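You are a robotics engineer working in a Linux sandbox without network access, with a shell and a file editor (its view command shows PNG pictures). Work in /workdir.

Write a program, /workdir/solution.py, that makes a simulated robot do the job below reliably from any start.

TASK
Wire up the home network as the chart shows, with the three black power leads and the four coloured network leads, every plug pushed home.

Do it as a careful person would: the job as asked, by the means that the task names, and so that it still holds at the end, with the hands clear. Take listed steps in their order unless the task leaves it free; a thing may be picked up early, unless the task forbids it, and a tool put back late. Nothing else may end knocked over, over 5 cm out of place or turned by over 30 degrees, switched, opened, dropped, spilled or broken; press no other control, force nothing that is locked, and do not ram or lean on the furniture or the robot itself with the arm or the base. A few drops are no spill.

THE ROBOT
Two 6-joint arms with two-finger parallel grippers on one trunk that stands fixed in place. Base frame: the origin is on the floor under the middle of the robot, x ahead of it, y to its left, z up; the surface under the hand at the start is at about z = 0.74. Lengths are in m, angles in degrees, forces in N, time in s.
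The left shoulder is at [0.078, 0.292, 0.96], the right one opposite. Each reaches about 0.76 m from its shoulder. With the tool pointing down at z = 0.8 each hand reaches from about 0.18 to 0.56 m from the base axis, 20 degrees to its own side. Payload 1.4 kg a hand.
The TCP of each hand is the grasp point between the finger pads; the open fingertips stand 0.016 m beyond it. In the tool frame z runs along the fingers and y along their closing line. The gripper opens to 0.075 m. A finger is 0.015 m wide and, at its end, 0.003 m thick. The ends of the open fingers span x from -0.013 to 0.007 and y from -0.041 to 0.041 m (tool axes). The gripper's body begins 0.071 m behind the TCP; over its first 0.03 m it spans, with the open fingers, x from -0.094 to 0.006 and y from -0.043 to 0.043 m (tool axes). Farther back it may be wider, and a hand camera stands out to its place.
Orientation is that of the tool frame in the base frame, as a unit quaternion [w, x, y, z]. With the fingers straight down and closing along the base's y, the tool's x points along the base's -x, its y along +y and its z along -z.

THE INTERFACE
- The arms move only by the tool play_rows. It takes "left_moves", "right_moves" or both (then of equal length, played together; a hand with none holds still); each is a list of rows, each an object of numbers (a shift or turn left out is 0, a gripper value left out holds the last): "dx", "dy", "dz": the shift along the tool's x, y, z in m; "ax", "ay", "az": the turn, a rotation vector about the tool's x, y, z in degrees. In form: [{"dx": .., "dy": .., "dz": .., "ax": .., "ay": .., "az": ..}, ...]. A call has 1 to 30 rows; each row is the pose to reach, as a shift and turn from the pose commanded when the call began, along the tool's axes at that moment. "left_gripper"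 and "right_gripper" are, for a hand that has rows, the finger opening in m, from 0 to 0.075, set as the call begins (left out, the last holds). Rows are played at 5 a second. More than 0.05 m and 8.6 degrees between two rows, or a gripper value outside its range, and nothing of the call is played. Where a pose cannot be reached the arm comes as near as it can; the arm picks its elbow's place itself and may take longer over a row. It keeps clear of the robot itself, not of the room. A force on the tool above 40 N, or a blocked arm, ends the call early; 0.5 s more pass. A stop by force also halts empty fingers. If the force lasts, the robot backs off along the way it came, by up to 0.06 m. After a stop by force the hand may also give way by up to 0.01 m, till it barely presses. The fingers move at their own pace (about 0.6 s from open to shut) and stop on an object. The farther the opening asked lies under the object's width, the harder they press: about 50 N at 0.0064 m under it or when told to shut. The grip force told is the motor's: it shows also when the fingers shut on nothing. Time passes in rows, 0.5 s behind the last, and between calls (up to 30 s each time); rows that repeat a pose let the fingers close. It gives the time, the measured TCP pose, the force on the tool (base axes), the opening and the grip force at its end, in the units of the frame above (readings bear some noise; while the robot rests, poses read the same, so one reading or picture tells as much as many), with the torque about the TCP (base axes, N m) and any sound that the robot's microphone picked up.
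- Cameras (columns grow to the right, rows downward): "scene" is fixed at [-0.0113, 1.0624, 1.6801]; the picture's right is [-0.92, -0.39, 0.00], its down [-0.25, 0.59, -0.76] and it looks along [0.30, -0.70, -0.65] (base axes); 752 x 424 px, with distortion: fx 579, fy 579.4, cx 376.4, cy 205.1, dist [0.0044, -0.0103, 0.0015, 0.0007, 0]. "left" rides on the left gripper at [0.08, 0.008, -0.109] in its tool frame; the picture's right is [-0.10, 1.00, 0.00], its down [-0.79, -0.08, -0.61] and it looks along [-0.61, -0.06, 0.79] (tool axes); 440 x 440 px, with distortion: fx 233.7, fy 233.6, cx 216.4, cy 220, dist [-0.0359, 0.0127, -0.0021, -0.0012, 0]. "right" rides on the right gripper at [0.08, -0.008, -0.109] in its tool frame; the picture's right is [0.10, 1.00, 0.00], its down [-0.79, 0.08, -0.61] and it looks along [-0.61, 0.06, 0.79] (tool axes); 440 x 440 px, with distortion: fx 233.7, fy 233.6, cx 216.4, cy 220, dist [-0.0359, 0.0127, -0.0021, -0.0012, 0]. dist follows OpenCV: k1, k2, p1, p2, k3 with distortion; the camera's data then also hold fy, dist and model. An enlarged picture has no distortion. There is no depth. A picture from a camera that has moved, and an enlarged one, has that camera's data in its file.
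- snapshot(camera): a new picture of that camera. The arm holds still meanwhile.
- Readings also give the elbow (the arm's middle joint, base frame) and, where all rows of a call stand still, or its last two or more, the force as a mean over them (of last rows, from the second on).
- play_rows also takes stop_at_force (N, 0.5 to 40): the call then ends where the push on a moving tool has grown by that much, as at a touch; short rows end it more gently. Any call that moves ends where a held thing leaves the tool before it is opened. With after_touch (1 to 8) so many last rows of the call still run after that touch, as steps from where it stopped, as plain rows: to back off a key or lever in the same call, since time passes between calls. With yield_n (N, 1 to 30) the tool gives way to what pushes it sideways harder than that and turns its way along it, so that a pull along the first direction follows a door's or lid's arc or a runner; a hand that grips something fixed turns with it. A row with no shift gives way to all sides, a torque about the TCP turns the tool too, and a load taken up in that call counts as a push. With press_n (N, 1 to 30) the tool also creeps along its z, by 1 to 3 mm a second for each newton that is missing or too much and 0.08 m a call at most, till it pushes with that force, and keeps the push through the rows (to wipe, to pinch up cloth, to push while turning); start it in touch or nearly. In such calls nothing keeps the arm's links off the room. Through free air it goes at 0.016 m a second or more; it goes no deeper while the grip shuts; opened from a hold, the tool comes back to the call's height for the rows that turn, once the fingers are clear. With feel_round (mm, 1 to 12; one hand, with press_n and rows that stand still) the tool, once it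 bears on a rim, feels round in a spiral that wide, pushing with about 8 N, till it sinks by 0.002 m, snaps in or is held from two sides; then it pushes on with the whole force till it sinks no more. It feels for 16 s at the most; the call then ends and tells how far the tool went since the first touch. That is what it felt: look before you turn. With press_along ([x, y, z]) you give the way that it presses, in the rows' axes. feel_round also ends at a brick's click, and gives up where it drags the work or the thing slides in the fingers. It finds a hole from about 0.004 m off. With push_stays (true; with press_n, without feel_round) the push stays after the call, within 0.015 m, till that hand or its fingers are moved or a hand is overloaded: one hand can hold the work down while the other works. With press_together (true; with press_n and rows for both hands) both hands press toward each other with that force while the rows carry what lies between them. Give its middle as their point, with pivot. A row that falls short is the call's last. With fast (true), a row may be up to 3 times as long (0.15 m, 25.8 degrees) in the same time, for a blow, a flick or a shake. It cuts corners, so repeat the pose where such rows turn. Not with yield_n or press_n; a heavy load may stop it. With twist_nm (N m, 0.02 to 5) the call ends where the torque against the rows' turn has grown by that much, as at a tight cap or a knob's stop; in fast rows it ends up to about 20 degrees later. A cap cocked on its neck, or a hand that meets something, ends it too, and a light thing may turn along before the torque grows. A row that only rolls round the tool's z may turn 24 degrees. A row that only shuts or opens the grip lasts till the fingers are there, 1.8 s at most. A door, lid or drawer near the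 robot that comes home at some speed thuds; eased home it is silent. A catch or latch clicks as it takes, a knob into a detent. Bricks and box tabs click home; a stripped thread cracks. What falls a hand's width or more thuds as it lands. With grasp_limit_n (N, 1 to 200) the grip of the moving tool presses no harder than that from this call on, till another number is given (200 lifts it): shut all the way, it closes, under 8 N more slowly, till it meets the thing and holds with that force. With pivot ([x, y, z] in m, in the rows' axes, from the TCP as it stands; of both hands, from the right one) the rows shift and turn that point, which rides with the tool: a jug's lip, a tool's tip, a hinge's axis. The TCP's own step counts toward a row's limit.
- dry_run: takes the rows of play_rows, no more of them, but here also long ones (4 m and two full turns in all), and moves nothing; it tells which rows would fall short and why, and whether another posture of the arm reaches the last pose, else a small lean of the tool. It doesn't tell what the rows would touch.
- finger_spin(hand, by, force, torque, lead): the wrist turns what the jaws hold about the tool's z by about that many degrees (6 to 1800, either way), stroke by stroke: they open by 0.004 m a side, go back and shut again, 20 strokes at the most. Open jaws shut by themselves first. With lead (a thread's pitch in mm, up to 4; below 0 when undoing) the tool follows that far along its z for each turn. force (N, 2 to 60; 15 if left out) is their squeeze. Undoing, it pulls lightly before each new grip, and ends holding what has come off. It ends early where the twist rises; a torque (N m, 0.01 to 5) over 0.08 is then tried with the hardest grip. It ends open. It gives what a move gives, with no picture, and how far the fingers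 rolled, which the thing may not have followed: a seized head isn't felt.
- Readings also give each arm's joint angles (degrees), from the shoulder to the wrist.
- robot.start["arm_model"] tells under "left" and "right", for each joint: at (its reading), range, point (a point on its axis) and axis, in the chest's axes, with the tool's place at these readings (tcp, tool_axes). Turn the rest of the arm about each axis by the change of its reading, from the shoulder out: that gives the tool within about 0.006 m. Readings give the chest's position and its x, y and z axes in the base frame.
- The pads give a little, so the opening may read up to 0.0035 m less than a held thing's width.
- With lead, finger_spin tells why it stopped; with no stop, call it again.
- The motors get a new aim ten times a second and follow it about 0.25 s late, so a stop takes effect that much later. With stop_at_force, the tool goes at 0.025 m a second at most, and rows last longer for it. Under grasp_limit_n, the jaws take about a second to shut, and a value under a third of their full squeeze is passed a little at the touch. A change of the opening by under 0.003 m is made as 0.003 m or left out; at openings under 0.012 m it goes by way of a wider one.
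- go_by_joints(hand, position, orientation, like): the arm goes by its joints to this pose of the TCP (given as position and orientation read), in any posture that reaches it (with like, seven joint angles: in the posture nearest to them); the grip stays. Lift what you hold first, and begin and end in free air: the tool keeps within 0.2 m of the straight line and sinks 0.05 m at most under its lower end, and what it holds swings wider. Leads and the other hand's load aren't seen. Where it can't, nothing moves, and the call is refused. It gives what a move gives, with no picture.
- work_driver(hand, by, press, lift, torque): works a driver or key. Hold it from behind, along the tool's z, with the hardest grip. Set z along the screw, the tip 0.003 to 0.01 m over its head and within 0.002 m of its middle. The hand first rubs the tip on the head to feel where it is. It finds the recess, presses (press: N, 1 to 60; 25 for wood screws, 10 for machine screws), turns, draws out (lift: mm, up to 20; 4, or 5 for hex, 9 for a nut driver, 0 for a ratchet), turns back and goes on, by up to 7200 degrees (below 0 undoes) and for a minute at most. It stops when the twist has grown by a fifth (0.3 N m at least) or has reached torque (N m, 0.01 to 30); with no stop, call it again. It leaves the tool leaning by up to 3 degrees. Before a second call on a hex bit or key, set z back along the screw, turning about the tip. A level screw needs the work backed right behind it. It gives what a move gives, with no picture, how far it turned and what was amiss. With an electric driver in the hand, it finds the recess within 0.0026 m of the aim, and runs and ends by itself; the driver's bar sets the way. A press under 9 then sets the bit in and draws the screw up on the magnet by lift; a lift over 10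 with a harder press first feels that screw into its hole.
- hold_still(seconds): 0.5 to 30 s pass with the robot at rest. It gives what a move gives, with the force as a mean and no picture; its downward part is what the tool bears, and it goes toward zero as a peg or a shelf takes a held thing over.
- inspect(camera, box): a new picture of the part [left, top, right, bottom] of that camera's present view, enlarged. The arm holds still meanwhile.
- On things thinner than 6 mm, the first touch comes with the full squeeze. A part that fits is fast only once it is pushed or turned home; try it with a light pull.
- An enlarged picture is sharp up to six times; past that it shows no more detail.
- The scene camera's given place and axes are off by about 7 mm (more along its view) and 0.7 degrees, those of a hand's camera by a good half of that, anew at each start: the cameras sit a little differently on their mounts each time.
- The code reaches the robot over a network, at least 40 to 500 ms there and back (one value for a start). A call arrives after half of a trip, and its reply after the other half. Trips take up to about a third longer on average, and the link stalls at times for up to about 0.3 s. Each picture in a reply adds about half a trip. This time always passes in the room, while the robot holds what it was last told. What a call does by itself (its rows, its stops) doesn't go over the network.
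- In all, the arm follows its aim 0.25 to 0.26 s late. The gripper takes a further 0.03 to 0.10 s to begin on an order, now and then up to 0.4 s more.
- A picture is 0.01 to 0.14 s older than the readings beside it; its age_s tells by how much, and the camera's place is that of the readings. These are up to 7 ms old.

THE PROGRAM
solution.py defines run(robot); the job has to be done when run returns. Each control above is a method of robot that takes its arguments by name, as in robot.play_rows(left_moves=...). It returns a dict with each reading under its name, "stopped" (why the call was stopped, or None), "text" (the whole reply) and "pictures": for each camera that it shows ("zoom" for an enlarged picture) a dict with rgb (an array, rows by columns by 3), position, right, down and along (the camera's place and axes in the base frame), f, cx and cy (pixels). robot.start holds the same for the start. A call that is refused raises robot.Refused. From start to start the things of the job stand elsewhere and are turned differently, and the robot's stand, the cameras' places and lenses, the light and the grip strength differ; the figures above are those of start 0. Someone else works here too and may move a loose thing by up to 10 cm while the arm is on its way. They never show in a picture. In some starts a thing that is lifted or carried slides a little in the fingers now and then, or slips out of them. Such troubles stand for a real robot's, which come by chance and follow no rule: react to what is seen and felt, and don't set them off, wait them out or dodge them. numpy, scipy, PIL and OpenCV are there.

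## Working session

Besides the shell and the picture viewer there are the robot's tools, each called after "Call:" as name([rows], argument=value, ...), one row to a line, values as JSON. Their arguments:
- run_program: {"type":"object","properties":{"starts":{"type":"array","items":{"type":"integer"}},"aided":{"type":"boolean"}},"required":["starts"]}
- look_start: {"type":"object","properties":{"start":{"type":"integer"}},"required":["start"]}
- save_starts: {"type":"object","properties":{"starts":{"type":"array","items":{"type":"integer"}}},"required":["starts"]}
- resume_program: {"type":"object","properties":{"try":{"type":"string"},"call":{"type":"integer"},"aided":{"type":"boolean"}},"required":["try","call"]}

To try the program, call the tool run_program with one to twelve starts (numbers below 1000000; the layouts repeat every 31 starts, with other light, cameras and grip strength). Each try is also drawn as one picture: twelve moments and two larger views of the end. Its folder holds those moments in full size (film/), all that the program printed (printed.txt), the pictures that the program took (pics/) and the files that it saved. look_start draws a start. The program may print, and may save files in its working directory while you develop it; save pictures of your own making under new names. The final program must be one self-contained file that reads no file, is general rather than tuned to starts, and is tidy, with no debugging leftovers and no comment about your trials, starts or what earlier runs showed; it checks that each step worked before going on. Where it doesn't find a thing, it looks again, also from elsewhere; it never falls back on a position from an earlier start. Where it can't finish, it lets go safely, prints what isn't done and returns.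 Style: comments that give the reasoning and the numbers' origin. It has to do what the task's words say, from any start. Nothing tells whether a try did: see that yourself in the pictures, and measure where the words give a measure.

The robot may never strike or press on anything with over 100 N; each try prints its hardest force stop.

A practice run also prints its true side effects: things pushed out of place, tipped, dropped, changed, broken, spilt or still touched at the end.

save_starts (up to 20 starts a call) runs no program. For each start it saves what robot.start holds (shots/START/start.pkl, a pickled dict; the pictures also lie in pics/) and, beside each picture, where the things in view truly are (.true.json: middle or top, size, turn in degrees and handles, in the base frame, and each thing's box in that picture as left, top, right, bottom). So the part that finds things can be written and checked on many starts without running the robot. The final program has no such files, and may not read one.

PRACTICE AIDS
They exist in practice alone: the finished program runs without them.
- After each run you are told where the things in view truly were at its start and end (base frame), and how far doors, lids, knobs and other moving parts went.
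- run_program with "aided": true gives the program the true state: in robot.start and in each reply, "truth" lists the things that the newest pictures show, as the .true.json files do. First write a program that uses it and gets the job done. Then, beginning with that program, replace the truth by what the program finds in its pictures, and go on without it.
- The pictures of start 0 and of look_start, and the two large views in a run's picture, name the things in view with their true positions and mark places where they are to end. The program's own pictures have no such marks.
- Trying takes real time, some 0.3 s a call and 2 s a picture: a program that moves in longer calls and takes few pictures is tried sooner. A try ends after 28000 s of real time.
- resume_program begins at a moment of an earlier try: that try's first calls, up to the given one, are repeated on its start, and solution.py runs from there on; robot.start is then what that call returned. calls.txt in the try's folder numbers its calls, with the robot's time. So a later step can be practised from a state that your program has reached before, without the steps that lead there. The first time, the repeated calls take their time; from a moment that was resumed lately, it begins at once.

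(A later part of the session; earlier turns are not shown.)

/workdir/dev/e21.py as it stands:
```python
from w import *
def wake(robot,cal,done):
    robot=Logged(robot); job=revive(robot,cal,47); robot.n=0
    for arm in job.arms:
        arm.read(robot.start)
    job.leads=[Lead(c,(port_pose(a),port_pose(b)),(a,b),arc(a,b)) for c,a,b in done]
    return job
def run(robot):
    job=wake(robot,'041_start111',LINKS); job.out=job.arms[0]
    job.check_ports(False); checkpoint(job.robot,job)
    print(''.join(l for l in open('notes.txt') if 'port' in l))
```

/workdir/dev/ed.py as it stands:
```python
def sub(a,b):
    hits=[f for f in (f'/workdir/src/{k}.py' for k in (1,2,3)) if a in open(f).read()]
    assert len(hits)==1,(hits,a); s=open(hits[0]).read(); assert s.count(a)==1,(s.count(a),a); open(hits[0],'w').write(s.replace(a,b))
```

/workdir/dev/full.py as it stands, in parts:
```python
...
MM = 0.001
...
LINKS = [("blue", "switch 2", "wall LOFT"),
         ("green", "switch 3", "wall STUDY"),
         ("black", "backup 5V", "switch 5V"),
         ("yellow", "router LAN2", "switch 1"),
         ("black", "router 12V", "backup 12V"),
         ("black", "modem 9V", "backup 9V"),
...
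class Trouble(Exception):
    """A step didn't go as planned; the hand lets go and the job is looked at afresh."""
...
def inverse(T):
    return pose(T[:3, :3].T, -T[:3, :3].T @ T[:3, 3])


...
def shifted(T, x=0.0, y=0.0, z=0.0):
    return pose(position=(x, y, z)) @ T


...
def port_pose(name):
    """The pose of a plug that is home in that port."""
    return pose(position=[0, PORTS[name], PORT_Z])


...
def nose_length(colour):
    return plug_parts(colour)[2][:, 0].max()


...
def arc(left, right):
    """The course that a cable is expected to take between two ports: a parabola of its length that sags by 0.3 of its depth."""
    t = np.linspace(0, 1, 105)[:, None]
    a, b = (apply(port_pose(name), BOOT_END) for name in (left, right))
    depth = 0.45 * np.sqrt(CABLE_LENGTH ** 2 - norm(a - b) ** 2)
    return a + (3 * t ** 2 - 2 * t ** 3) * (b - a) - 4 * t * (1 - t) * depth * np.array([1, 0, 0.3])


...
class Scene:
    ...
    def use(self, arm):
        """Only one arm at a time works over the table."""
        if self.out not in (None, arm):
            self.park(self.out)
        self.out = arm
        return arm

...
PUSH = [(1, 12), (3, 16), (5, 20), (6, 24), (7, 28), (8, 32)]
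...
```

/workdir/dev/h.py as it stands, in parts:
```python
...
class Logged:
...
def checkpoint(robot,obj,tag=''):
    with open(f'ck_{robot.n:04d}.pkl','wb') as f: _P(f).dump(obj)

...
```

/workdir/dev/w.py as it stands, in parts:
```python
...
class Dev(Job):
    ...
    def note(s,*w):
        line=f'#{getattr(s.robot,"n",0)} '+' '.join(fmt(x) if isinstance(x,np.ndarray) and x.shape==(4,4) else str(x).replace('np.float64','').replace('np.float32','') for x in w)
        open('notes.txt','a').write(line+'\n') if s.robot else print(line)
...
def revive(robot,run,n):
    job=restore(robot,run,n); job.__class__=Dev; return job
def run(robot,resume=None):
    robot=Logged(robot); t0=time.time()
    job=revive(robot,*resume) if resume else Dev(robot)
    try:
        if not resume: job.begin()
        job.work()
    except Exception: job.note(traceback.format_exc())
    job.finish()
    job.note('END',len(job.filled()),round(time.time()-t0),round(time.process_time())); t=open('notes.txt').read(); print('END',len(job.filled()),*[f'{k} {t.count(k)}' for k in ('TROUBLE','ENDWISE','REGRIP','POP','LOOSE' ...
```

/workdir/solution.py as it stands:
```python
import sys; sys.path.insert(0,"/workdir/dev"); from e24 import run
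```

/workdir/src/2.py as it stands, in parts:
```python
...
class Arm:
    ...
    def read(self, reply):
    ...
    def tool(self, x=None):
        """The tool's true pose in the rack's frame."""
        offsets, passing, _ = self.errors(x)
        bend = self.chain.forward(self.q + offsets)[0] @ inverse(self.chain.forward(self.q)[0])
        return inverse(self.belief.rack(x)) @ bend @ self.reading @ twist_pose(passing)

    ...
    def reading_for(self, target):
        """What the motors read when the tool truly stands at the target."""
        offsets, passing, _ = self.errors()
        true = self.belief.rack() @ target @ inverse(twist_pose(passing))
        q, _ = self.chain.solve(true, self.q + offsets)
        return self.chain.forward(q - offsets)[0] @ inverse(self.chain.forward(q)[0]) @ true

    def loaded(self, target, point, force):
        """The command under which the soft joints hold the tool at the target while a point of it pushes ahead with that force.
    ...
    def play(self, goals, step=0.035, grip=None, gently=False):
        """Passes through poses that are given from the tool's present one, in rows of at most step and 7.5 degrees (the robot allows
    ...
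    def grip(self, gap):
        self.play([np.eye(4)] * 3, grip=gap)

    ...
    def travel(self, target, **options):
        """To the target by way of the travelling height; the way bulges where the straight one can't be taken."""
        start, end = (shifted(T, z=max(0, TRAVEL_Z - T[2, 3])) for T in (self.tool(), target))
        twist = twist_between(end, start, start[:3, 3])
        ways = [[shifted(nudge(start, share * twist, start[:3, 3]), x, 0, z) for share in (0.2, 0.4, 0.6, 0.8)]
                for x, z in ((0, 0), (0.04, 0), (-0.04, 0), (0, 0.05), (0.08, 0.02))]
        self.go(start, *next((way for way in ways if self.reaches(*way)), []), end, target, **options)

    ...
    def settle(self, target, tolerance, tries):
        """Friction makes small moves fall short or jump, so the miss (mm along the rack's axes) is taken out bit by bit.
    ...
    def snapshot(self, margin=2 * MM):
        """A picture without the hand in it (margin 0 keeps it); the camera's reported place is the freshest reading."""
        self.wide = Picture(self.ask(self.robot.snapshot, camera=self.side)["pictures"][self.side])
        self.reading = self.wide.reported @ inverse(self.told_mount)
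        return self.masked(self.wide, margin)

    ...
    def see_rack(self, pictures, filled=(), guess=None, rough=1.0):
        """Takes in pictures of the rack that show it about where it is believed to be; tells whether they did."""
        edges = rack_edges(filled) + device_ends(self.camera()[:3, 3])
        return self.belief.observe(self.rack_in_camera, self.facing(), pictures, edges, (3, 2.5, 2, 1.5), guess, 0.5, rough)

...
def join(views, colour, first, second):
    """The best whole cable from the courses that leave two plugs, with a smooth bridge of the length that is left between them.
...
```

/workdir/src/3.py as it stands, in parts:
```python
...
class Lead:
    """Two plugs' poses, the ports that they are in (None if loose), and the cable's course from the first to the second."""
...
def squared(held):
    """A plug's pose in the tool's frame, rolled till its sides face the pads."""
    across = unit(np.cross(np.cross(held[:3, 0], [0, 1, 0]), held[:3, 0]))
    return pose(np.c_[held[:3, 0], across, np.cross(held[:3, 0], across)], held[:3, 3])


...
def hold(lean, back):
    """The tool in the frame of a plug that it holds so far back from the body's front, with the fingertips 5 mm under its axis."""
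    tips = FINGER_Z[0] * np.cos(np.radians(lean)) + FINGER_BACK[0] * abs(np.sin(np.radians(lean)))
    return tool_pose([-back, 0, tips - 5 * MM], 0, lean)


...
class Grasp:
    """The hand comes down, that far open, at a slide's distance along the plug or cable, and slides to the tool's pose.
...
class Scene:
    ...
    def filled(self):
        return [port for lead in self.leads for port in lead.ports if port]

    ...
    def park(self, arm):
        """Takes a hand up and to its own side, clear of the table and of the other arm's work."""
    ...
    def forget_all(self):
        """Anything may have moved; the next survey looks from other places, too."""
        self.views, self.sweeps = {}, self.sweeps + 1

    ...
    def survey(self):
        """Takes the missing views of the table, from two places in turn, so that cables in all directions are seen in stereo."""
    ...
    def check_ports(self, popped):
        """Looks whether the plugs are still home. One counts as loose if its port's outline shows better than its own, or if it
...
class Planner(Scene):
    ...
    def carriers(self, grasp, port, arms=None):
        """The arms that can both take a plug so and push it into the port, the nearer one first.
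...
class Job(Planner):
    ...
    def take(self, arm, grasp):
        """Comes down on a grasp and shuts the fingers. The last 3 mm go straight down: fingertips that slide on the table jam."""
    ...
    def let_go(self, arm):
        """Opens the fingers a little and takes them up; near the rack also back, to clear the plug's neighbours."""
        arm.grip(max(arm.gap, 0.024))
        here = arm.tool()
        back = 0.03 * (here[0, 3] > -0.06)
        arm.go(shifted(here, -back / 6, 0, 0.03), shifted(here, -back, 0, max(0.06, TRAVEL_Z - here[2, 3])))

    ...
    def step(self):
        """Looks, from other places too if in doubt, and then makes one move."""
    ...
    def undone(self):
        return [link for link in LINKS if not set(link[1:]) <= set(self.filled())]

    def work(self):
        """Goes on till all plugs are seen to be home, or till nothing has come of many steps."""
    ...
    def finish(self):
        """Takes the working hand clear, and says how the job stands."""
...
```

```bash
cd /workdir; cat > /tmp/e.py <<'EOF'
from ed import sub
sub('''PUSH = [(1, 12), (3, 16), (5, 20), (6, 24), (7, 28), (8, 32)]
''','''PUSH = [(1, 12), (3, 16), (5, 20), (6, 24), (7, 28)]
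''')
sub('''# A network plug snaps home at about 16 N, a power plug at about 20 N.
''','''# A network plug snaps home at about 16 N, a power plug at about 20 N; a push of over 30 N may be stopped as a blocked arm.
''')
sub('''    def push(self, arm, colour, aim, port, again=False):
        """Pushes the plug in with a growing force, and tells whether it was heard to snap home; else it is drawn out again.
        If it stood on the port's rim, also gives its tip's miss. again means that the plug is nearly in already."""
        held, nose = squared(arm.held), nose_length(colour) / MM

        def at(x):
            return shifted(aim, x * MM) @ inverse(held)

        arm.sounds = [sound for sound in arm.sounds if "snap" not in sound]
        command, miss = arm.reading_for(arm.tool()), None
        trail = []  #DEV
        for x, force in PUSH if again else [(5 - nose, 0), (-0.4 * nose, 4), (-1, 8)] + PUSH:
            pushing = arm.loaded(at(x), held[:3, 3], force)
            arm.play([inverse(command) @ pushing] * 3)
            command, depth = pushing, (arm.tool() @ held)[0, 3]
''','''    @staticmethod
    def pushing(arm, aim, x, force):
        """The command under which the held plug stands x mm beyond its aim and pushes with that force."""
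        held = squared(arm.held)
        return arm.loaded(shifted(aim, x * MM) @ inverse(held), held[:3, 3], force)

    def push(self, arm, colour, aim, port, again=False):
        """Pushes the plug in with a growing force, and tells whether it was heard to snap home; else it is drawn out again.
        If it stood on the port's rim, also gives its tip's miss. again means that the plug is nearly in already."""
        held, nose = squared(arm.held), nose_length(colour) / MM
        arm.sounds = [sound for sound in arm.sounds if "snap" not in sound]
        command, depth, miss = arm.reading_for(arm.tool()), 0, None
        trail = []  #DEV
        for x, force in PUSH if again else [(5 - nose, 0), (-0.4 * nose, 4), (-1, 8)] + PUSH:
            last, command = command, self.pushing(arm, aim, x, force)
            try:
                arm.play([inverse(last) @ command] * 3)
            except Trouble:
                if force < 20:
                    raise
                self.note("BLOCKED", force)  #DEV
                command, force = arm.reading, 0  # a stopped arm is told to stay where it is
                break
            depth = (arm.tool() @ held)[0, 3]
''')
sub('''        arm.play([inverse(command) @ arm.loaded(at(x), held[:3, 3], share * force) for x, share in ease])
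''','''        arm.play([inverse(command) @ self.pushing(arm, aim, x, share * force) for x, share in ease])
''')
sub('''        arm.grip(arm.gap + 8 * MM)
        arm.go(at(-7))
        arm.settle(at(-7), (1.5, 1.5, 1.5), 3)
''','''        back = shifted(aim, -7 * MM) @ inverse(held)
        arm.grip(arm.gap + 8 * MM)
        arm.go(back)
        arm.settle(back, (1.5, 1.5, 1.5), 3)
''')
sub('''    def disturb(self, lead, y):''','''    def press_home(self, name):
        """Pushes a plug that has snapped in, but has crept out a little since, to the end of its port again."""
        port, plug = port_pose(name), shifted(port_pose(name), -2 * MM)
        grasp = Grasp(plug, hold(35, 0.025), 0.024)
        self.pressed[name] += 1
        arm = next(self.carriers(grasp, name), None)
        if arm is None:
            return
        self.note("PRESS", name)  #DEV
        self.use(arm).travel(shifted(grasp.tool, -0.01, 0, 0.05), grip=grasp.gap)
        arm.see_rack([arm.snapshot()], self.filled())
        try:
            self.take(arm, grasp)
            if not 9.5 * MM < arm.gap < 15.8 * MM:
                raise Trouble(f"the fingers didn't shut on the plug in {name}")
            arm.held, command = inverse(arm.tool()) @ plug, arm.reading_for(arm.tool())
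            stages = [(-1, 8)] + PUSH[:3] + PUSH[2:3] * 3 + [(3, 12), (3, 6), (2, 2), (2, 2)]
            arm.play([inverse(command) @ self.pushing(arm, port, x, force) for x, force in stages])
        finally:
            self.let_go(arm)

    def disturb(self, lead, y):''')
sub('''        """Looks whether the plugs are still home. One counts as loose if its port's outline shows better than its own, or if it
        plainly stands 3 mm out; if one was heard to pop out, the farthest out counts as loose in any case."""''',
'''        """Looks whether the plugs are still home. One counts as loose if its port's outline shows better than its own, or if it
        plainly stands 3 mm out; if one was heard to pop out, the farthest out counts as loose in any case.
        Gives the ports whose plugs only seem to stand out by 1 mm or more; those that are quite home seem 0.6 mm deeper than home."""''')
sub('''                lead.plugs[end], lead.ports[end] = plug, None
                self.forget_all()
''','''                lead.plugs[end], lead.ports[end] = plug, None
                self.forget_all()
        return [lead.ports[end] for x, share, lead, end, _ in looks if lead.ports[end] and x < -MM and share > 0.7]
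''')
sub('''        self.setbacks = 0  # steps since the last progress
''','''        self.pressed = Counter()  # how often the plug in a port was pressed home again
        self.setbacks = 0  # steps since the last progress
''')
sub('''                    self.check_ports(popped)
                    for arm in self.arms:
                        arm.sounds.clear()
''','''                    proud = [name for name in self.check_ports(popped) if self.pressed[name] < 2]
                    for arm in self.arms:
                        arm.sounds.clear()
                    if proud and not self.undone():
                        for name in proud:
                            self.press_home(name)
                        continue
''')
EOF
cd dev; python -c "exec(open('/tmp/e.py').read())"; cd ..; python build.py; sed -i "s/'POP','LOOSE'/'POP','LOOSE','PRESS','BLOCKED'/" dev/w.py
cat > dev/e25.py <<'EOF'
from e21 import *
import sys
def go(robot,run,ck):
    robot=Logged(robot); job=revive(robot,run,ck); robot.n=0
    for arm in job.arms: arm.read(robot.start); arm.sounds.clear()
    job.pressed=Counter()
    job.leads=[Lead(c,(port_pose(a),port_pose(b)),(a,b),arc(a,b)) for c,a,b in LINKS]
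    job.out=job.arms[0]
    return job
def run(robot):
    job=go(robot,'049_start192',1011)
    job.work(); job.finish()
    print(''.join(l[:120]+'\n' for l in open('notes.txt').read().split('\n') if 'plug [' not in l))
EOF
echo 'import sys; sys.path.insert(0,"/workdir/dev"); from e25 import run' > solution.py
```

```text
2166 lines; too long: []
unused ['run']
```

Call:
resume_program(try="049_start192", call=1093)

```text
start 192: the program ran to its end; ended at 1813 s after 102 calls; force stops 0; side effects: none; picture: runs/051_start192/film.png
truly, at the start (base frame, m): network lead middle [0.405, 0.26, 0.763]; network plug middle [0.488, 0.324, 0.75], turned -142.0 degrees; network plug middle [0.506, 0.275, 0.748], turned 12.0 degrees; power lead middle [0.402, 0.29, 0.746]; power plug middle [0.491, 0.228, 0.747], turned -138.0 degrees; power plug middle [0.447, 0.194, 0.746], turned -138.0 degrees; power lead middle [0.383, 0.04, 0.743]; power plug middle [0.453, 0.119, 0.746], turned -55.0 degrees; power plug middle [0.485, 0.075, 0.746], turned -55.0 degrees; network lead middle [0.398, -0.008, 0.754]; network plug middle [0.503, 0.017, 0.746], turned -106.0 degrees; network plug middle [0.488, -0.035, 0.746], turned -106.0 degrees; power lead middle [0.306, -0.045, 0.743]; power plug middle [0.408, -0.014, 0.746], turned -85.0 degrees; power plug middle [0.411, -0.068, 0.746], turned -89.0 degrees; network lead middle [0.397, -0.266, 0.743]
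truly, at the end (base frame, m): network lead middle [0.448, 0.218, 0.772]; network plug middle [0.546, 0.292, 0.785], turned -90.0 degrees; network plug middle [0.546, 0.151, 0.785], turned -90.0 degrees; power lead middle [0.467, 0.132, 0.777]; power plug middle [0.545, 0.014, 0.785], turned 90.0 degrees; power plug middle [0.545, 0.252, 0.785], turned 90.0 degrees; power lead middle [0.459, 0.083, 0.773]; power plug middle [0.545, 0.191, 0.785], turned -89.0 degrees; power plug middle [0.545, -0.024, 0.785], turned -90.0 degrees; network lead middle [0.467, -0.048, 0.779]; network plug middle [0.546, 0.069, 0.785], turned -89.0 degrees; network plug middle [0.546, -0.157, 0.785], turned -91.0 degrees; power lead middle [0.445, -0.095, 0.765]; power plug middle [0.544, -0.062, 0.785], turned -89.0 degrees; power plug middle [0.545, -0.119, 0.785], turned -90.0 degrees; network lead middle [0.448, -0.263, 0.768]
All seven leads are plugged in as the chart shows.
#3 port modem LAN [1.1 0.2 0.1] 0.81 empty 0.29
#6 port modem 9V [-1.9 -0.4 -0.1] 0.87 empty 0.33
#9 port router 12V [1.1 0.2 0.1] 0.6 empty 0.15
#12 port router WAN [ 0.8 -0.2 -0. ] 0.86 empty 0.31
#15 port router LAN2 [1.  0.4 0.2] 0.83 empty 0.34
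#18 port backup 9V [ 0.5  0.  -0. ] 0.89 empty 0.26
#21 port backup 12V [ 0.5  0.1 -0. ] 0.89 empty 0.24
#25 port backup 5V [ 0.8 -0.5 -0.1] 0.75 empty 0.2
#28 port switch 5V [ 2.6 -0.7  0.1] 0.51 empty 0.38
#31 port switch 1 [ 0.4 -1.   0. ] 0.69 empty 0.23
#34 port switch 2 [ 0.5 -0.2 -0.1] 0.85 empty 0.34
#37 port switch 3 [0.6 0.1 0.1] 0.83 empty 0.39
#40 port wall STUDY [0.8 0.4 0. ] 0.83 empty 0.45
#43 port wall LOFT [0.4 0.6 0.1] 0.82 empty 0.34
#43 PRESS modem 9V
#55 shut 0.0108 [-0.1 -0.3  0.5] [-0.6  0.1  2.3]
#61 port modem LAN [1.  0.3 0. ] 0.83 empty 0.43
#64 port modem 9V [ 0.8  0.1 -0.1] 0.91 empty 0.48
#67 port router 12V [0.9 0.2 0.1] 0.65 empty 0.24
#70 port router WAN [ 0.8 -0.2 -0. ] 0.88 empty 0.31
#73 port router LAN2 [ 1.  -0.   0.1] 0.82 empty 0.33
#76 port backup 9V [ 0.5  0.1 -0. ] 0.93 empty 0.22
#79 port backup 12V [ 0.5  0.1 -0. ] 0.85 empty 0.36
#83 port backup 5V [ 0.8  0.5 -0.1] 0.74 empty 0.4
#86 port switch 5V [ 3.2 -0.4  0.1] 0.51 empty 0.35
#89 port switch 1 [ 0.4 -0.2  0. ] 0.71 empty 0.34
#92 port switch 2 [ 0.5 -0.2  0.1] 0.83 empty 0.32
#95 port switch 3 [0.6 0.2 0.2] 0.83 empty 0.36
#98 port wall STUDY [ 0.7  0.3 -0. ] 0.87 empty 0.36
#101 port wall LOFT [ 0.5  0.5 -0. ] 0.86 empty 0.36
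```

```bash
cd /workdir; ls runs/049_start133 | grep ck_ | head -14 | tr '\n' ' '; sed -n 92,104p runs/049_start133/notes.txt | cut -c1-160
```

```text
ck_0072.pkl ck_0112.pkl ck_0143.pkl ck_0171.pkl ck_0194.pkl ck_0213.pkl ck_0236.pkl ck_0260.pkl ck_0289.pkl ck_0313.pkl ck_0345.pkl ck_0371.pkl ck_0399.pkl ck_0419.pkl #564   latch 6 2 0.91
#564 PLAN green wall STUDY right 0.0 (-136,-379,7|-73,1) other (0,-212,45|0,-0)
#567   plug [-136.2 -380.3    6.4][-72.5   0.1  -1.1] hand [  0.2  -1.9 -88.2][ 0.3 -0.6 -0.8] 0.97
#570   plug [-136.8 -380.5    7.8][-72.6  -0.1  -1. ] hand [ -1.5   1.5 -33.1][ 0.4 -0.6 -0.9] 0.93
#570 grasp 0 0.028 0.0 0.0
#577 shut 0.0127 [ 0.1 -0.1 -0.6] [1.4 0.4 2. ]
#580   plug [-117.1 -272.    70.7][ -1.4 -29.4  -0.3] hand [-0.3 -0.1  0.6][-0.3  1.8  0.3] 0.93
#594   seen share 0.73
#594   tip [-0.8 -2.8]
#594 push failed 8 [-10.9, -0.4, -1.1] [[-8.7, -2.1, -0.9]] [-8.7, -2.1, -0.9] [-12.8   0.3   0.8]
#606   seen share 0.73
#606   tip [-0.2  0. ]
#616 TROUBLE stopped in row 3 (right hand): the arm was blocked; the commanded pose is now the measured
```

```bash
cd /workdir; ls runs/049_start133 | grep "ck_05" | tr '\n' ' '; cat > dev/e26.py <<'EOF'
from w import *
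def run(robot):
    robot=Logged(robot); job=revive(robot,'049_start133',CK); job.pressed=Counter()
    for k in range(2):
        try: job.step()
        except Trouble as t: job.note('TROUBLE',t); job.forget_all(); job.park(job.out)
        job.survey(); checkpoint(robot,job)
        if 'wall STUDY' in job.filled(): break
    print(''.join(l[:150] for l in open('notes.txt') if 'plug [' not in l[:16]))
EOF
ck=$(ls runs/049_start133 | grep "ck_05" | awk -F'[_.]' '$2+0<564{x=$2} END{print x+0}'); echo ck $ck; sed -i "s/,CK)/,$ck)/" dev/e26.py; echo 'import sys; sys.path.insert(0,"/workdir/dev"); from e26 import run' > solution.py
```

```text
ck_0511.pkl ck_0561.pkl ck 561
```

Call:
resume_program(try="049_start133", call=561)

```text
start 133: the program ran to its end; ended at 1148 s after 54 calls; force stops 0; side effects: none; picture: runs/052_start133/film.png
truly, at the start (base frame, m): network lead middle [0.361, 0.282, 0.743]; network plug middle [0.452, 0.336, 0.746], turned -72.0 degrees; network plug middle [0.468, 0.289, 0.746], turned -73.0 degrees; power lead middle [0.404, 0.19, 0.743]; power plug middle [0.509, 0.207, 0.746], turned -91.0 degrees; power plug middle [0.505, 0.153, 0.746], turned -98.0 degrees; power lead middle [0.41, 0.05, 0.743]; power plug middle [0.501, 0.107, 0.746], turned -71.0 degrees; power plug middle [0.517, 0.055, 0.746], turned -74.0 degrees; network lead middle [0.354, -0.031, 0.744]; network plug middle [0.458, -0.033, 0.746], turned 96.0 degrees; network plug middle [0.441, -0.075, 0.748], turned 55.0 degrees; power lead middle [0.403, -0.176, 0.743]; power plug middle [0.5, -0.132, 0.746], turned -80.0 degrees; power plug middle [0.509, -0.186, 0.746], turned -80.0 degrees; network lead middle [0.298, -0.215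, 0.747]
truly, at the end (base frame, m): network lead middle [0.361, 0.32, 0.743]; network plug middle [0.453, 0.378, 0.746], turned -72.0 degrees; network plug middle [0.468, 0.322, 0.746], turned -74.0 degrees; power lead middle [0.381, 0.25, 0.743]; power plug middle [0.485, 0.284, 0.746], turned -81.0 degrees; power plug middle [0.482, 0.23, 0.746], turned -86.0 degrees; power lead middle [0.387, 0.099, 0.743]; power plug middle [0.48, 0.163, 0.746], turned -63.0 degrees; power plug middle [0.485, 0.11, 0.746], turned -67.0 degrees; network lead middle [0.367, -0.023, 0.746]; network plug middle [0.414, 0.099, 0.746], turned -40.0 degrees; network plug middle [0.485, -0.031, 0.747], turned -68.0 degrees; power lead middle [0.385, -0.167, 0.743]; power plug middle [0.477, -0.107, 0.746], turned -65.0 degrees; power plug middle [0.487, -0.156, 0.746], turned -70.0 degrees; network lead middle [0.5, -0.247, 0.804]
#564   latch 6 2 0.93
#564 PLAN green wall STUDY right 0.0 (-136,-379,7|-73,1) other (0,-212,45|0,-0)
#570 grasp 0 0.028 0.0 0.0
#577 shut 0.0127 [ 0.3  0.7 -0.2] [-0.5  1.2 -0.1]
#597 push failed 28 [-9.9, 0.1, -0.9] [[-1.4, -1.0, 1.3]] [5.8, -2.9, 3.5] [-25.9   0.2   1.3]
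#598 REGRIP
#606 push HOME 16 [0.6, -0.0, 1.8] [] [2.9, -1.3, 2.4] [-13.4  -0.7  -4.1]
```

```bash
cd /workdir; python build.py; cp final.py solution.py; cp final.py bak_final_053.py; rm -rf bak053src; cp -r src bak053src; grep -n "DEV\|self.note\|self.show\|open(" solution.py | head
```

```text
2166 lines; too long: []
unused ['run']
312:DEVICES = {"modem": (340, 244, WHITE), "router": (234, 68, BLACK), "backup": (58, -64, WHITE),
324:    dark = DEVICES[name.split()[0]][2] != WHITE
341:    for left, right, _ in DEVICES.values():
352:    for left, right, look in DEVICES.values():
365:        for left, right, look in DEVICES.values():
958:                          for left, right, _ in (DEVICES["router"], DEVICES["switch"]))
```

Call:
run_program(starts=[200,201,202,203,204,205,206,207,208,209,210,211])

```text
start 200: the program ran to its end; ended at 1618 s after 1037 calls; force stops 0; side effects: none; picture: runs/053_start200/film.png
truly, at the start (base frame, m): network lead middle [0.395, 0.322, 0.743]; network plug middle [0.487, 0.378, 0.746], turned -73.0 degrees; network plug middle [0.502, 0.326, 0.746], turned -73.0 degrees; power lead middle [0.4, 0.234, 0.743]; power plug middle [0.499, 0.274, 0.746], turned -82.0 degrees; power plug middle [0.506, 0.22, 0.746], turned -82.0 degrees; power lead middle [0.391, 0.131, 0.743]; power plug middle [0.489, 0.173, 0.746], turned -82.0 degrees; power plug middle [0.497, 0.119, 0.746], turned -82.0 degrees; network lead middle [0.364, 0.016, 0.743]; network plug middle [0.466, 0.05, 0.746], turned -86.0 degrees; network plug middle [0.47, -0.003, 0.746], turned -86.0 degrees; power lead middle [0.402, -0.105, 0.743]; power plug middle [0.494, -0.05, 0.746], turned -74.0 degrees; power plug middle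 [0.509, -0.102, 0.746], turned -74.0 degrees; network lead middle [0.4, -0.196, 0.743]
truly, at the end (base frame, m): network lead middle [0.449, 0.27, 0.769]; network plug middle [0.547, 0.342, 0.785], turned -90.0 degrees; network plug middle [0.546, 0.201, 0.785], turned -91.0 degrees; power lead middle [0.466, 0.182, 0.772]; power plug middle [0.545, 0.302, 0.784], turned -90.0 degrees; power plug middle [0.545, 0.064, 0.785], turned -90.0 degrees; power lead middle [0.461, 0.133, 0.77]; power plug middle [0.545, 0.241, 0.785], turned -90.0 degrees; power plug middle [0.545, 0.026, 0.785], turned -90.0 degrees; network lead middle [0.462, 0.005, 0.772]; network plug middle [0.546, 0.118, 0.785], turned -89.0 degrees; network plug middle [0.546, -0.107, 0.785], turned -91.0 degrees; power lead middle [0.445, -0.04, 0.763]; power plug middle [0.545, -0.012, 0.785], turned -90.0 degrees; power plug middle [0.545, -0.069, 0.785], turned -89.0 degrees; network lead middle [0.448, -0.213, 0.769]
Looking afresh: the green plug has slid in the fingers
All seven leads are plugged in as the chart shows.

start 201: the program ran to its end; ended at 1546 s after 1000 calls; force stops 0; side effects: none; picture: runs/053_start201/film.png
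truly, at the start (base frame, m): network lead middle [0.299, 0.419, 0.743]; network plug middle [0.405, 0.435, 0.746], turned -96.0 degrees; network plug middle [0.399, 0.381, 0.746], turned -96.0 degrees; power lead middle [0.358, 0.334, 0.743]; power plug middle [0.462, 0.309, 0.746], turned -118.0 degrees; power plug middle [0.437, 0.261, 0.746], turned -118.0 degrees; power lead middle [0.349, 0.221, 0.743]; power plug middle [0.456, 0.223, 0.746], turned -103.0 degrees; power plug middle [0.444, 0.171, 0.746], turned -103.0 degrees; network lead middle [0.327, 0.135, 0.743]; network plug middle [0.431, 0.108, 0.746], turned -119.0 degrees; network plug middle [0.405, 0.061, 0.746], turned -119.0 degrees; power lead middle [0.289, -0.007, 0.743]; power plug middle [0.396, 0.008, 0.746], turned -92.0 degrees; power plug middle [0.388, -0.043, 0.746], turned -95.0 degrees; network lead middle [0.302, -0.076, 0.744]
truly, at the end (base frame, m): network lead middle [0.398, 0.32, 0.771]; network plug middle [0.496, 0.392, 0.785], turned -90.0 degrees; power lead middle [0.416, 0.233, 0.773]; power plug middle [0.495, 0.352, 0.785], turned -90.0 degrees; power plug middle [0.495, 0.114, 0.785], turned -90.0 degrees; power lead middle [0.41, 0.184, 0.77]; power plug middle [0.495, 0.291, 0.785], turned -90.0 degrees; power plug middle [0.495, 0.076, 0.785], turned -91.0 degrees; network lead middle [0.412, 0.055, 0.772]; network plug middle [0.496, -0.057, 0.785], turned -91.0 degrees; power lead middle [0.395, 0.011, 0.764]; power plug middle [0.495, 0.038, 0.785], turned -90.0 degrees; power plug middle [0.495, -0.019, 0.785], turned -90.0 degrees; network lead middle [0.399, -0.163, 0.766]; network plug middle [0.496, -0.095, 0.785], turned -90.0 degrees; network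 plug middle [0.496, -0.234, 0.785], turned -90.0 degrees
All seven leads are plugged in as the chart shows.

start 202: the program ran to its end; ended at 1413 s after 990 calls; force stops 0; side effects: none; picture: runs/053_start202/film.png
truly, at the start (base frame, m): network lead middle [0.347, 0.302, 0.743]; network plug middle [0.439, 0.357, 0.746], turned -74.0 degrees; network plug middle [0.454, 0.305, 0.746], turned -73.0 degrees; power lead middle [0.323, 0.217, 0.743]; power plug middle [0.424, 0.253, 0.746], turned -85.0 degrees; power plug middle [0.429, 0.199, 0.746], turned -85.0 degrees; power lead middle [0.364, 0.12, 0.743]; power plug middle [0.467, 0.147, 0.746], turned -90.0 degrees; power plug middle [0.467, 0.093, 0.746], turned -90.0 degrees; network lead middle [0.354, 0.011, 0.743]; network plug middle [0.458, 0.041, 0.746], turned -88.0 degrees; network plug middle [0.459, -0.013, 0.746], turned -88.0 degrees; power lead middle [0.347, -0.14, 0.743]; power plug middle [0.424, -0.065, 0.746], turned -60.0 degrees; power plug middle [0.45, -0.112, 0.746], turned -60.0 degrees; network lead middle [0.268, -0.148, 0.744]
truly, at the end (base frame, m): network lead middle [0.398, 0.271, 0.771]; network plug middle [0.497, 0.342, 0.785], turned -90.0 degrees; power lead middle [0.416, 0.182, 0.774]; power plug middle [0.495, 0.064, 0.785], turned -90.0 degrees; power lead middle [0.41, 0.133, 0.771]; power plug middle [0.495, 0.241, 0.785], turned -89.0 degrees; power plug middle [0.495, 0.026, 0.785], turned -91.0 degrees; network lead middle [0.412, 0.005, 0.772]; network plug middle [0.496, 0.118, 0.785], turned -89.0 degrees; network plug middle [0.496, -0.107, 0.785], turned -91.0 degrees; power lead middle [0.395, -0.039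, 0.764]; power plug middle [0.495, -0.012, 0.785], turned -90.0 degrees; power plug middle [0.495, -0.069, 0.785], turned -90.0 degrees; network lead middle [0.398, -0.217, 0.768]; network plug middle [0.495, -0.145, 0.785], turned -89.0 degrees; network plug middle [0.496, -0.284, 0.785], turned -90.0 degrees
All seven leads are plugged in as the chart shows.

start 203: the program ran to its end; ended at 1798 s after 987 calls; force stops 0; side effects: none; picture: runs/053_start203/film.png
truly, at the start (base frame, m): network lead middle [0.374, 0.257, 0.743]; network plug middle [0.45, 0.333, 0.746], turned -60.0 degrees; network plug middle [0.478, 0.287, 0.746], turned -60.0 degrees; power lead middle [0.404, 0.18, 0.743]; power plug middle [0.503, 0.219, 0.746], turned -83.0 degrees; power plug middle [0.51, 0.165, 0.746], turned -83.0 degrees; power lead middle [0.412, 0.092, 0.743]; power plug middle [0.519, 0.1, 0.746], turned -100.0 degrees; power plug middle [0.509, 0.047, 0.746], turned -100.0 degrees; network lead middle [0.371, -0.06, 0.743]; network plug middle [0.459, 0.003, 0.746], turned -69.0 degrees; network plug middle [0.478, -0.047, 0.746], turned -69.0 degrees; power lead middle [0.405, -0.13, 0.744]; power plug middle [0.5, -0.098, 0.746], turned -78.0 degrees; power plug middle [0.512, -0.15, 0.746], turned -78.0 degrees; network lead middle [0.305, -0.159, 0.743]
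truly, at the end (base frame, m): network lead middle [0.449, 0.22, 0.771]; network plug middle [0.547, 0.292, 0.785], turned -90.0 degrees; network plug middle [0.546, 0.151, 0.785], turned -90.0 degrees; power lead middle [0.466, 0.132, 0.773]; power plug middle [0.545, 0.252, 0.785], turned -90.0 degrees; power plug middle [0.545, 0.014, 0.785], turned -90.0 degrees; power lead middle [0.46, 0.083, 0.77]; power plug middle [0.545, 0.191, 0.785], turned -90.0 degrees; power plug middle [0.545, -0.024, 0.785], turned -90.0 degrees; network lead middle [0.462, -0.045, 0.773]; network plug middle [0.547, 0.069, 0.785], turned -90.0 degrees; network plug middle [0.546, -0.157, 0.785], turned -90.0 degrees; power lead middle [0.447, -0.078, 0.765]; power plug middle [0.545, -0.062, 0.785], turned -90.0 degrees; power plug middle [0.544, -0.119, 0.785], turned -89.0 degrees; network lead middle [0.448, -0.266, 0.769]
All seven leads are plugged in as the chart shows.

start 204: the program ran to its end; ended at 2093 s after 1276 calls; force stops 0; side effects: none; picture: runs/053_start204/film.png
truly, at the start (base frame, m): network lead middle [0.321, 0.236, 0.743]; network plug middle [0.422, 0.273, 0.746], turned -85.0 degrees; network plug middle [0.428, 0.219, 0.746], turned -85.0 degrees; power lead middle [0.319, 0.142, 0.743]; power plug middle [0.425, 0.158, 0.746], turned -96.0 degrees; power plug middle [0.419, 0.105, 0.746], turned -96.0 degrees; power lead middle [0.354, 0.016, 0.743]; power plug middle [0.458, 0.044, 0.746], turned -90.0 degrees; power plug middle [0.458, -0.011, 0.746], turned -90.0 degrees; network lead middle [0.295, 0.001, 0.745]; network plug middle [0.399, 0.033, 0.746], turned -87.0 degrees; network plug middle [0.4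, -0.021, 0.746], turned -87.0 degrees; power lead middle [0.266, -0.127, 0.743]; power plug middle [0.353, -0.066, 0.746], turned -70.0 degrees; power plug middle [0.372, -0.117, 0.746], turned -70.0 degrees; network lead middle [0.273, -0.302, 0.743]
truly, at the end (base frame, m): network lead middle [0.398, 0.171, 0.771]; network plug middle [0.496, 0.242, 0.785], turned -91.0 degrees; network plug middle [0.496, 0.101, 0.785], turned -91.0 degrees; power lead middle [0.415, 0.082, 0.774]; power plug middle [0.495, 0.202, 0.785], turned -90.0 degrees; power plug middle [0.495, -0.036, 0.785], turned -91.0 degrees; power lead middle [0.428, 0.023, 0.761]; power plug middle [0.495, 0.141, 0.785], turned -90.0 degrees; power plug middle [0.494, -0.074, 0.786], turned -91.0 degrees; network lead middle [0.413, -0.094, 0.772]; network plug middle [0.497, 0.019, 0.785], turned -90.0 degrees; network plug middle [0.496, -0.207, 0.785], turned -90.0 degrees; power lead middle [0.395, -0.143, 0.764]; power plug middle [0.495, -0.112, 0.785], turned -90.0 degrees; power plug middle [0.495, -0.169, 0.785], turned -90.0 degrees; network lead middle [0.399, -0.314, 0.765]
Looking afresh: the fingers didn't shut on the cable
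Looking afresh: stopped in row 3 (right hand): the force on the tool changed by as much as was asked
Looking afresh: stopped in row 3 (right hand): the force on the tool changed by as much as was asked
Looking afresh: the fingers didn't shut on the cable
All seven leads are plugged in as the chart shows.

start 205: the program ran to its end; ended at 1627 s after 934 calls; force stops 0; side effects: none; picture: runs/053_start205/film.png
truly, at the start (base frame, m): network lead middle [0.383, 0.409, 0.743]; network plug middle [0.49, 0.401, 0.746], turned -109.0 degrees; network plug middle [0.473, 0.35, 0.746], turned -109.0 degrees; power lead middle [0.394, 0.212, 0.743]; power plug middle [0.48, 0.275, 0.746], turned -68.0 degrees; power plug middle [0.5, 0.225, 0.746], turned -68.0 degrees; power lead middle [0.4, 0.137, 0.743]; power plug middle [0.497, 0.181, 0.746], turned -78.0 degrees; power plug middle [0.507, 0.127, 0.746], turned -84.0 degrees; network lead middle [0.383, 0.027, 0.743]; network plug middle [0.479, 0.075, 0.746], turned -78.0 degrees; network plug middle [0.491, 0.022, 0.746], turned -80.0 degrees; power lead middle [0.339, -0.078, 0.743]; power plug middle [0.426, -0.017, 0.746], turned -70.0 degrees; power plug middle [0.445, -0.068, 0.746], turned -70.0 degrees; network lead middle [0.378, -0.218, 0.743]
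truly, at the end (base frame, m): network lead middle [0.448, 0.27, 0.77]; network plug middle [0.546, 0.201, 0.785], turned -90.0 degrees; power lead middle [0.466, 0.182, 0.772]; power plug middle [0.545, 0.064, 0.785], turned -90.0 degrees; power lead middle [0.461, 0.133, 0.769]; power plug middle [0.545, 0.241, 0.785], turned -90.0 degrees; power plug middle [0.545, 0.026, 0.785], turned -90.0 degrees; network lead middle [0.462, 0.005, 0.772]; network plug middle [0.547, 0.118, 0.785], turned -89.0 degrees; network plug middle [0.546, -0.107, 0.785], turned -91.0 degrees; power lead middle [0.445, -0.038, 0.764]; power plug middle [0.545, -0.012, 0.785], turned -90.0 degrees; power plug middle [0.545, -0.069, 0.785], turned -89.0 degrees; network lead middle [0.45, -0.206, 0.768]; network plug middle [0.546, -0.145, 0.785], turned -89.0 degrees; network plug middle [0.546, -0.284, 0.785], turned -90.0 degrees
All seven leads are plugged in as the chart shows.

start 206: the program ran to its end; ended at 1454 s after 997 calls; force stops 0; side effects: none; picture: runs/053_start206/film.png
truly, at the start (base frame, m): network lead middle [0.335, 0.274, 0.745]; network plug middle [0.413, 0.349, 0.746], turned -60.0 degrees; network plug middle [0.439, 0.3, 0.746], turned -61.0 degrees; power lead middle [0.406, 0.25, 0.743]; power plug middle [0.512, 0.26, 0.746], turned -99.0 degrees; power plug middle [0.503, 0.207, 0.746], turned -99.0 degrees; power lead middle [0.409, 0.111, 0.743]; power plug middle [0.51, 0.147, 0.746], turned -85.0 degrees; power plug middle [0.515, 0.093, 0.746], turned -85.0 degrees; network lead middle [0.381, 0.009, 0.743]; network plug middle [0.481, 0.047, 0.746], turned -83.0 degrees; network plug middle [0.488, -0.006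, 0.746], turned -83.0 degrees; power lead middle [0.368, -0.092, 0.743]; power plug middle [0.458, -0.046, 0.746], turned -82.0 degrees; power plug middle [0.481, -0.1, 0.746], turned -83.0 degrees; network lead middle [0.347, -0.121, 0.745]
truly, at the end (base frame, m): network lead middle [0.448, 0.27, 0.771]; network plug middle [0.546, 0.342, 0.785], turned -90.0 degrees; network plug middle [0.547, 0.201, 0.785], turned -90.0 degrees; power lead middle [0.466, 0.182, 0.773]; power plug middle [0.545, 0.302, 0.785], turned -90.0 degrees; power plug middle [0.545, 0.064, 0.785], turned -91.0 degrees; power lead middle [0.46, 0.133, 0.77]; power plug middle [0.545, 0.241, 0.785], turned -90.0 degrees; power plug middle [0.545, 0.026, 0.785], turned -90.0 degrees; network lead middle [0.462, 0.005, 0.772]; network plug middle [0.546, 0.118, 0.785], turned -89.0 degrees; network plug middle [0.546, -0.107, 0.785], turned -91.0 degrees; power lead middle [0.445, -0.039, 0.763]; power plug middle [0.545, -0.012, 0.785], turned -90.0 degrees; power plug middle [0.545, -0.069, 0.785], turned -89.0 degrees; network lead middle [0.448, -0.214, 0.767]
All seven leads are plugged in as the chart shows.

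start 207: the program ran to its end; ended at 1537 s after 1036 calls; force stops 0; side effects: none; picture: runs/053_start207/film.png
truly, at the start (base frame, m): network lead middle [0.319, 0.407, 0.743]; network plug middle [0.399, 0.479, 0.746], turned -63.0 degrees; network plug middle [0.424, 0.431, 0.746], turned -63.0 degrees; power lead middle [0.338, 0.284, 0.743]; power plug middle [0.421, 0.352, 0.746], turned -65.0 degrees; power plug middle [0.444, 0.303, 0.746], turned -65.0 degrees; power lead middle [0.368, 0.202, 0.748]; power plug middle [0.468, 0.24, 0.746], turned -89.0 degrees; power plug middle [0.469, 0.185, 0.746], turned -89.0 degrees; network lead middle [0.285, 0.169, 0.743]; network plug middle [0.393, 0.177, 0.746], turned -100.0 degrees; network plug middle [0.383, 0.124, 0.746], turned -100.0 degrees; power lead middle [0.319, 0.008, 0.743]; power plug middle [0.406, 0.07, 0.746], turned -68.0 degrees; power plug middle [0.425, 0.02, 0.746], turned -68.0 degrees; network lead middle [0.252, -0.089, 0.743]
truly, at the end (base frame, m): network lead middle [0.398, 0.371, 0.771]; network plug middle [0.496, 0.442, 0.785], turned -90.0 degrees; network plug middle [0.496, 0.301, 0.785], turned -90.0 degrees; power lead middle [0.416, 0.282, 0.773]; power plug middle [0.495, 0.402, 0.785], turned -90.0 degrees; power plug middle [0.495, 0.164, 0.785], turned -90.0 degrees; power lead middle [0.41, 0.231, 0.771]; power plug middle [0.495, 0.341, 0.785], turned -90.0 degrees; power plug middle [0.495, 0.126, 0.785], turned -90.0 degrees; network lead middle [0.412, 0.106, 0.773]; network plug middle [0.496, 0.219, 0.785], turned -89.0 degrees; network plug middle [0.496, -0.007, 0.785], turned -91.0 degrees; power lead middle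 [0.395, 0.063, 0.764]; power plug middle [0.495, 0.088, 0.785], turned -91.0 degrees; power plug middle [0.495, 0.031, 0.785], turned -91.0 degrees; network lead middle [0.399, -0.114, 0.765]
Looking afresh: the fingers didn't shut on the cable
All seven leads are plugged in as the chart shows.

start 208: the program ran to its end; ended at 1706 s after 1077 calls; force stops 0; side effects: none; picture: runs/053_start208/film.png
truly, at the start (base frame, m): network lead middle [0.353, 0.377, 0.743]; network plug middle [0.45, 0.423, 0.746], turned -79.0 degrees; network plug middle [0.46, 0.37, 0.746], turned -79.0 degrees; power lead middle [0.332, 0.222, 0.744]; power plug middle [0.405, 0.293, 0.746], turned -63.0 degrees; power plug middle [0.439, 0.251, 0.746], turned -64.0 degrees; power lead middle [0.342, 0.186, 0.744]; power plug middle [0.446, 0.213, 0.746], turned -88.0 degrees; power plug middle [0.445, 0.158, 0.746], turned -92.0 degrees; network lead middle [0.345, 0.109, 0.743]; network plug middle [0.453, 0.109, 0.746], turned -105.0 degrees; network plug middle [0.44, 0.056, 0.746], turned -105.0 degrees; power lead middle [0.331, -0.056, 0.743]; power plug middle [0.415, 0.009, 0.746], turned -67.0 degrees; power plug middle [0.436, -0.041, 0.746], turned -67.0 degrees; network lead middle [0.272, -0.08, 0.745]
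truly, at the end (base frame, m): network lead middle [0.398, 0.32, 0.772]; network plug middle [0.496, 0.392, 0.785], turned -90.0 degrees; network plug middle [0.496, 0.251, 0.785], turned -90.0 degrees; power lead middle [0.418, 0.23, 0.775]; power plug middle [0.495, 0.352, 0.785], turned -89.0 degrees; power plug middle [0.495, 0.114, 0.785], turned 41.0 degrees; power lead middle [0.41, 0.184, 0.771]; power plug middle [0.495, 0.291, 0.785], turned -90.0 degrees; power plug middle [0.495, 0.076, 0.785], turned -90.0 degrees; network lead middle [0.412, 0.056, 0.772]; network plug middle [0.496, 0.169, 0.785], turned -90.0 degrees; network plug middle [0.496, -0.057, 0.785], turned -91.0 degrees; power lead middle [0.395, 0.012, 0.764]; power plug middle [0.495, 0.038, 0.785], turned -90.0 degrees; power plug middle [0.495, -0.019, 0.785], turned -90.0 degrees; network lead middle [0.399, -0.165, 0.766]
All seven leads are plugged in as the chart shows.

start 209: the program ran to its end; ended at 1356 s after 941 calls; force stops 0; side effects: none; picture: runs/053_start209/film.png
truly, at the start (base frame, m): network lead middle [0.376, 0.397, 0.743]; network plug middle [0.481, 0.422, 0.746], turned -91.0 degrees; network plug middle [0.48, 0.368, 0.746], turned -91.0 degrees; power lead middle [0.349, 0.255, 0.744]; power plug middle [0.449, 0.294, 0.746], turned -83.0 degrees; power plug middle [0.455, 0.24, 0.746], turned -83.0 degrees; power lead middle [0.41, 0.221, 0.743]; power plug middle [0.509, 0.261, 0.746], turned -83.0 degrees; power plug middle [0.516, 0.207, 0.746], turned -83.0 degrees; network lead middle [0.399, 0.094, 0.743]; network plug middle [0.504, 0.119, 0.746], turned -91.0 degrees; network plug middle [0.503, 0.065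, 0.746], turned -91.0 degrees; power lead middle [0.385, -0.044, 0.743]; power plug middle [0.489, -0.017, 0.746], turned -90.0 degrees; power plug middle [0.489, -0.071, 0.746], turned -90.0 degrees; network lead middle [0.362, -0.18, 0.743]
truly, at the end (base frame, m): network lead middle [0.449, 0.32, 0.771]; network plug middle [0.546, 0.392, 0.785], turned -90.0 degrees; network plug middle [0.547, 0.251, 0.785], turned -90.0 degrees; power lead middle [0.466, 0.233, 0.774]; power plug middle [0.545, 0.352, 0.785], turned -90.0 degrees; power plug middle [0.545, 0.114, 0.785], turned -90.0 degrees; power lead middle [0.46, 0.183, 0.771]; power plug middle [0.545, 0.291, 0.785], turned -90.0 degrees; power plug middle [0.545, 0.076, 0.785], turned -90.0 degrees; network lead middle [0.463, 0.056, 0.772]; network plug middle [0.547, 0.169, 0.785], turned -90.0 degrees; network plug middle [0.546, -0.057, 0.785], turned -91.0 degrees; power lead middle [0.445, 0.012, 0.764]; power plug middle [0.544, 0.038, 0.785], turned -91.0 degrees; power plug middle [0.545, -0.019, 0.785], turned -90.0 degrees; network lead middle [0.449, -0.163, 0.767]
All seven leads are plugged in as the chart shows.

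start 210: the program ran to its end; ended at 1433 s after 969 calls; force stops 0; side effects: none; picture: runs/053_start210/film.png
truly, at the start (base frame, m): network lead middle [0.348, 0.253, 0.745]; network plug middle [0.438, 0.307, 0.746], turned -72.0 degrees; power lead middle [0.378, 0.206, 0.743]; power plug middle [0.483, 0.18, 0.746], turned -114.0 degrees; power plug middle [0.455, 0.134, 0.746], turned -116.0 degrees; power lead middle [0.407, 0.092, 0.743]; power plug middle [0.511, 0.126, 0.746], turned -91.0 degrees; power plug middle [0.509, 0.072, 0.746], turned -92.0 degrees; network lead middle [0.348, 0.024, 0.743]; network plug middle [0.456, 0.011, 0.746], turned -111.0 degrees; network plug middle [0.436, -0.039, 0.746], turned -111.0 degrees; power lead middle [0.389, -0.074, 0.743]; power plug middle [0.494, -0.094, 0.746], turned -115.0 degrees; power plug middle [0.471, -0.143, 0.746], turned -115.0 degrees; network lead middle [0.334, -0.181, 0.743]; network plug middle [0.44, -0.203, 0.746], turned -116.0 degrees
truly, at the end (base frame, m): network lead middle [0.449, 0.22, 0.769]; network plug middle [0.546, 0.292, 0.785], turned -90.0 degrees; network plug middle [0.547, 0.151, 0.785], turned -90.0 degrees; power lead middle [0.465, 0.132, 0.773]; power plug middle [0.545, 0.014, 0.785], turned -91.0 degrees; power lead middle [0.46, 0.079, 0.769]; power plug middle [0.545, 0.191, 0.785], turned -90.0 degrees; power plug middle [0.545, -0.024, 0.785], turned -90.0 degrees; network lead middle [0.463, -0.045, 0.771]; network plug middle [0.547, 0.069, 0.785], turned -90.0 degrees; network plug middle [0.546, -0.157, 0.785], turned -91.0 degrees; power lead middle [0.445, -0.091, 0.763]; power plug middle [0.544,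 -0.062, 0.785], turned -89.0 degrees; power plug middle [0.545, -0.119, 0.785], turned -89.0 degrees; network lead middle [0.449, -0.263, 0.765]; network plug middle [0.546, -0.195, 0.785], turned -90.0 degrees
All seven leads are plugged in as the chart shows.

start 211: the program ran to its end; ended at 1720 s after 1027 calls; force stops 0; side effects: none; picture: runs/053_start211/film.png
truly, at the start (base frame, m): network lead middle [0.298, 0.336, 0.743]; network plug middle [0.406, 0.345, 0.746], turned -100.0 degrees; network plug middle [0.396, 0.292, 0.746], turned -100.0 degrees; power lead middle [0.259, 0.167, 0.743]; power plug middle [0.352, 0.22, 0.746], turned -75.0 degrees; power plug middle [0.366, 0.168, 0.746], turned -75.0 degrees; power lead middle [0.308, -0.001, 0.743]; power plug middle [0.4, 0.052, 0.746], turned -73.0 degrees; power plug middle [0.415, 0.0, 0.746], turned -73.0 degrees; network lead middle [0.273, -0.074, 0.745]; network plug middle [0.35, 0.005, 0.746], turned -59.0 degrees; network plug middle [0.381, -0.056, 0.746], turned -64.0 degrees; power lead middle [0.252, -0.102, 0.744]; power plug middle [0.358, -0.119, 0.746], turned -113.0 degrees; power plug middle [0.336, -0.167, 0.746], turned -113.0 degrees; network lead middle [0.303, -0.19, 0.743]
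truly, at the end (base frame, m): network lead middle [0.348, 0.22, 0.771]; network plug middle [0.447, 0.292, 0.785], turned -90.0 degrees; network plug middle [0.446, 0.151, 0.785], turned -90.0 degrees; power lead middle [0.365, 0.132, 0.774]; power plug middle [0.445, 0.252, 0.785], turned -90.0 degrees; power plug middle [0.445, 0.014, 0.785], turned -91.0 degrees; power lead middle [0.36, 0.083, 0.771]; power plug middle [0.445, 0.191, 0.785], turned -90.0 degrees; power plug middle [0.445, -0.024, 0.785], turned -90.0 degrees; network lead middle [0.362, -0.044, 0.772]; network plug middle [0.447, 0.069, 0.785], turned -90.0 degrees; network plug middle [0.446, -0.157, 0.785], turned -91.0 degrees; power lead middle [0.345, -0.086, 0.764]; power plug middle [0.445, -0.062, 0.785], turned -90.0 degrees; power plug middle [0.445, -0.119, 0.785], turned -90.0 degrees; network lead middle [0.349, -0.265, 0.766]
All seven leads are plugged in as the chart shows.
```

```bash
cd /workdir; cat dev/ends.py; cd dev; python ends.py 053; ls ../runs/053_start204 ../runs/053_start204/film | head -40
```

```text
import cv2,glob,sys
sys.path.insert(0,'/workdir'); from mont import mont
rs=sorted(glob.glob(f'/workdir/runs/{sys.argv[1]}_*')); ims=[]
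for r in rs:
    f=sorted(glob.glob(r+'/film/*'))
    f=[x for x in f if 'scene' in x] or f
    ims.append(cv2.imread(f[-1]))
print(f[-3:],ims[0].shape)
h,w=ims[0].shape[:2]
mont([i[int(.3*h):int(.92*h),int(.3*w):int(.85*w)] for i in ims],3,'/workdir/tmp/a.png',440/(.55*w),[r[14:] for r in rs])
['/workdir/runs/053_start211/film/09_1198s.png', '/workdir/runs/053_start211/film/10_1402s.png', '/workdir/runs/053_start211/film/11_1720s.png'] (400, 640, 3)
../runs/053_start204:
calls.txt
film
film.png
pics
printed.txt
solution.py

../runs/053_start204/film:
00_0s.png
01_57s.png
02_114s.png
03_192s.png
04_310s.png
05_485s.png
06_692s.png
07_912s.png
08_1126s.png
09_1386s.png
10_1715s.png
11_2093s.png
```

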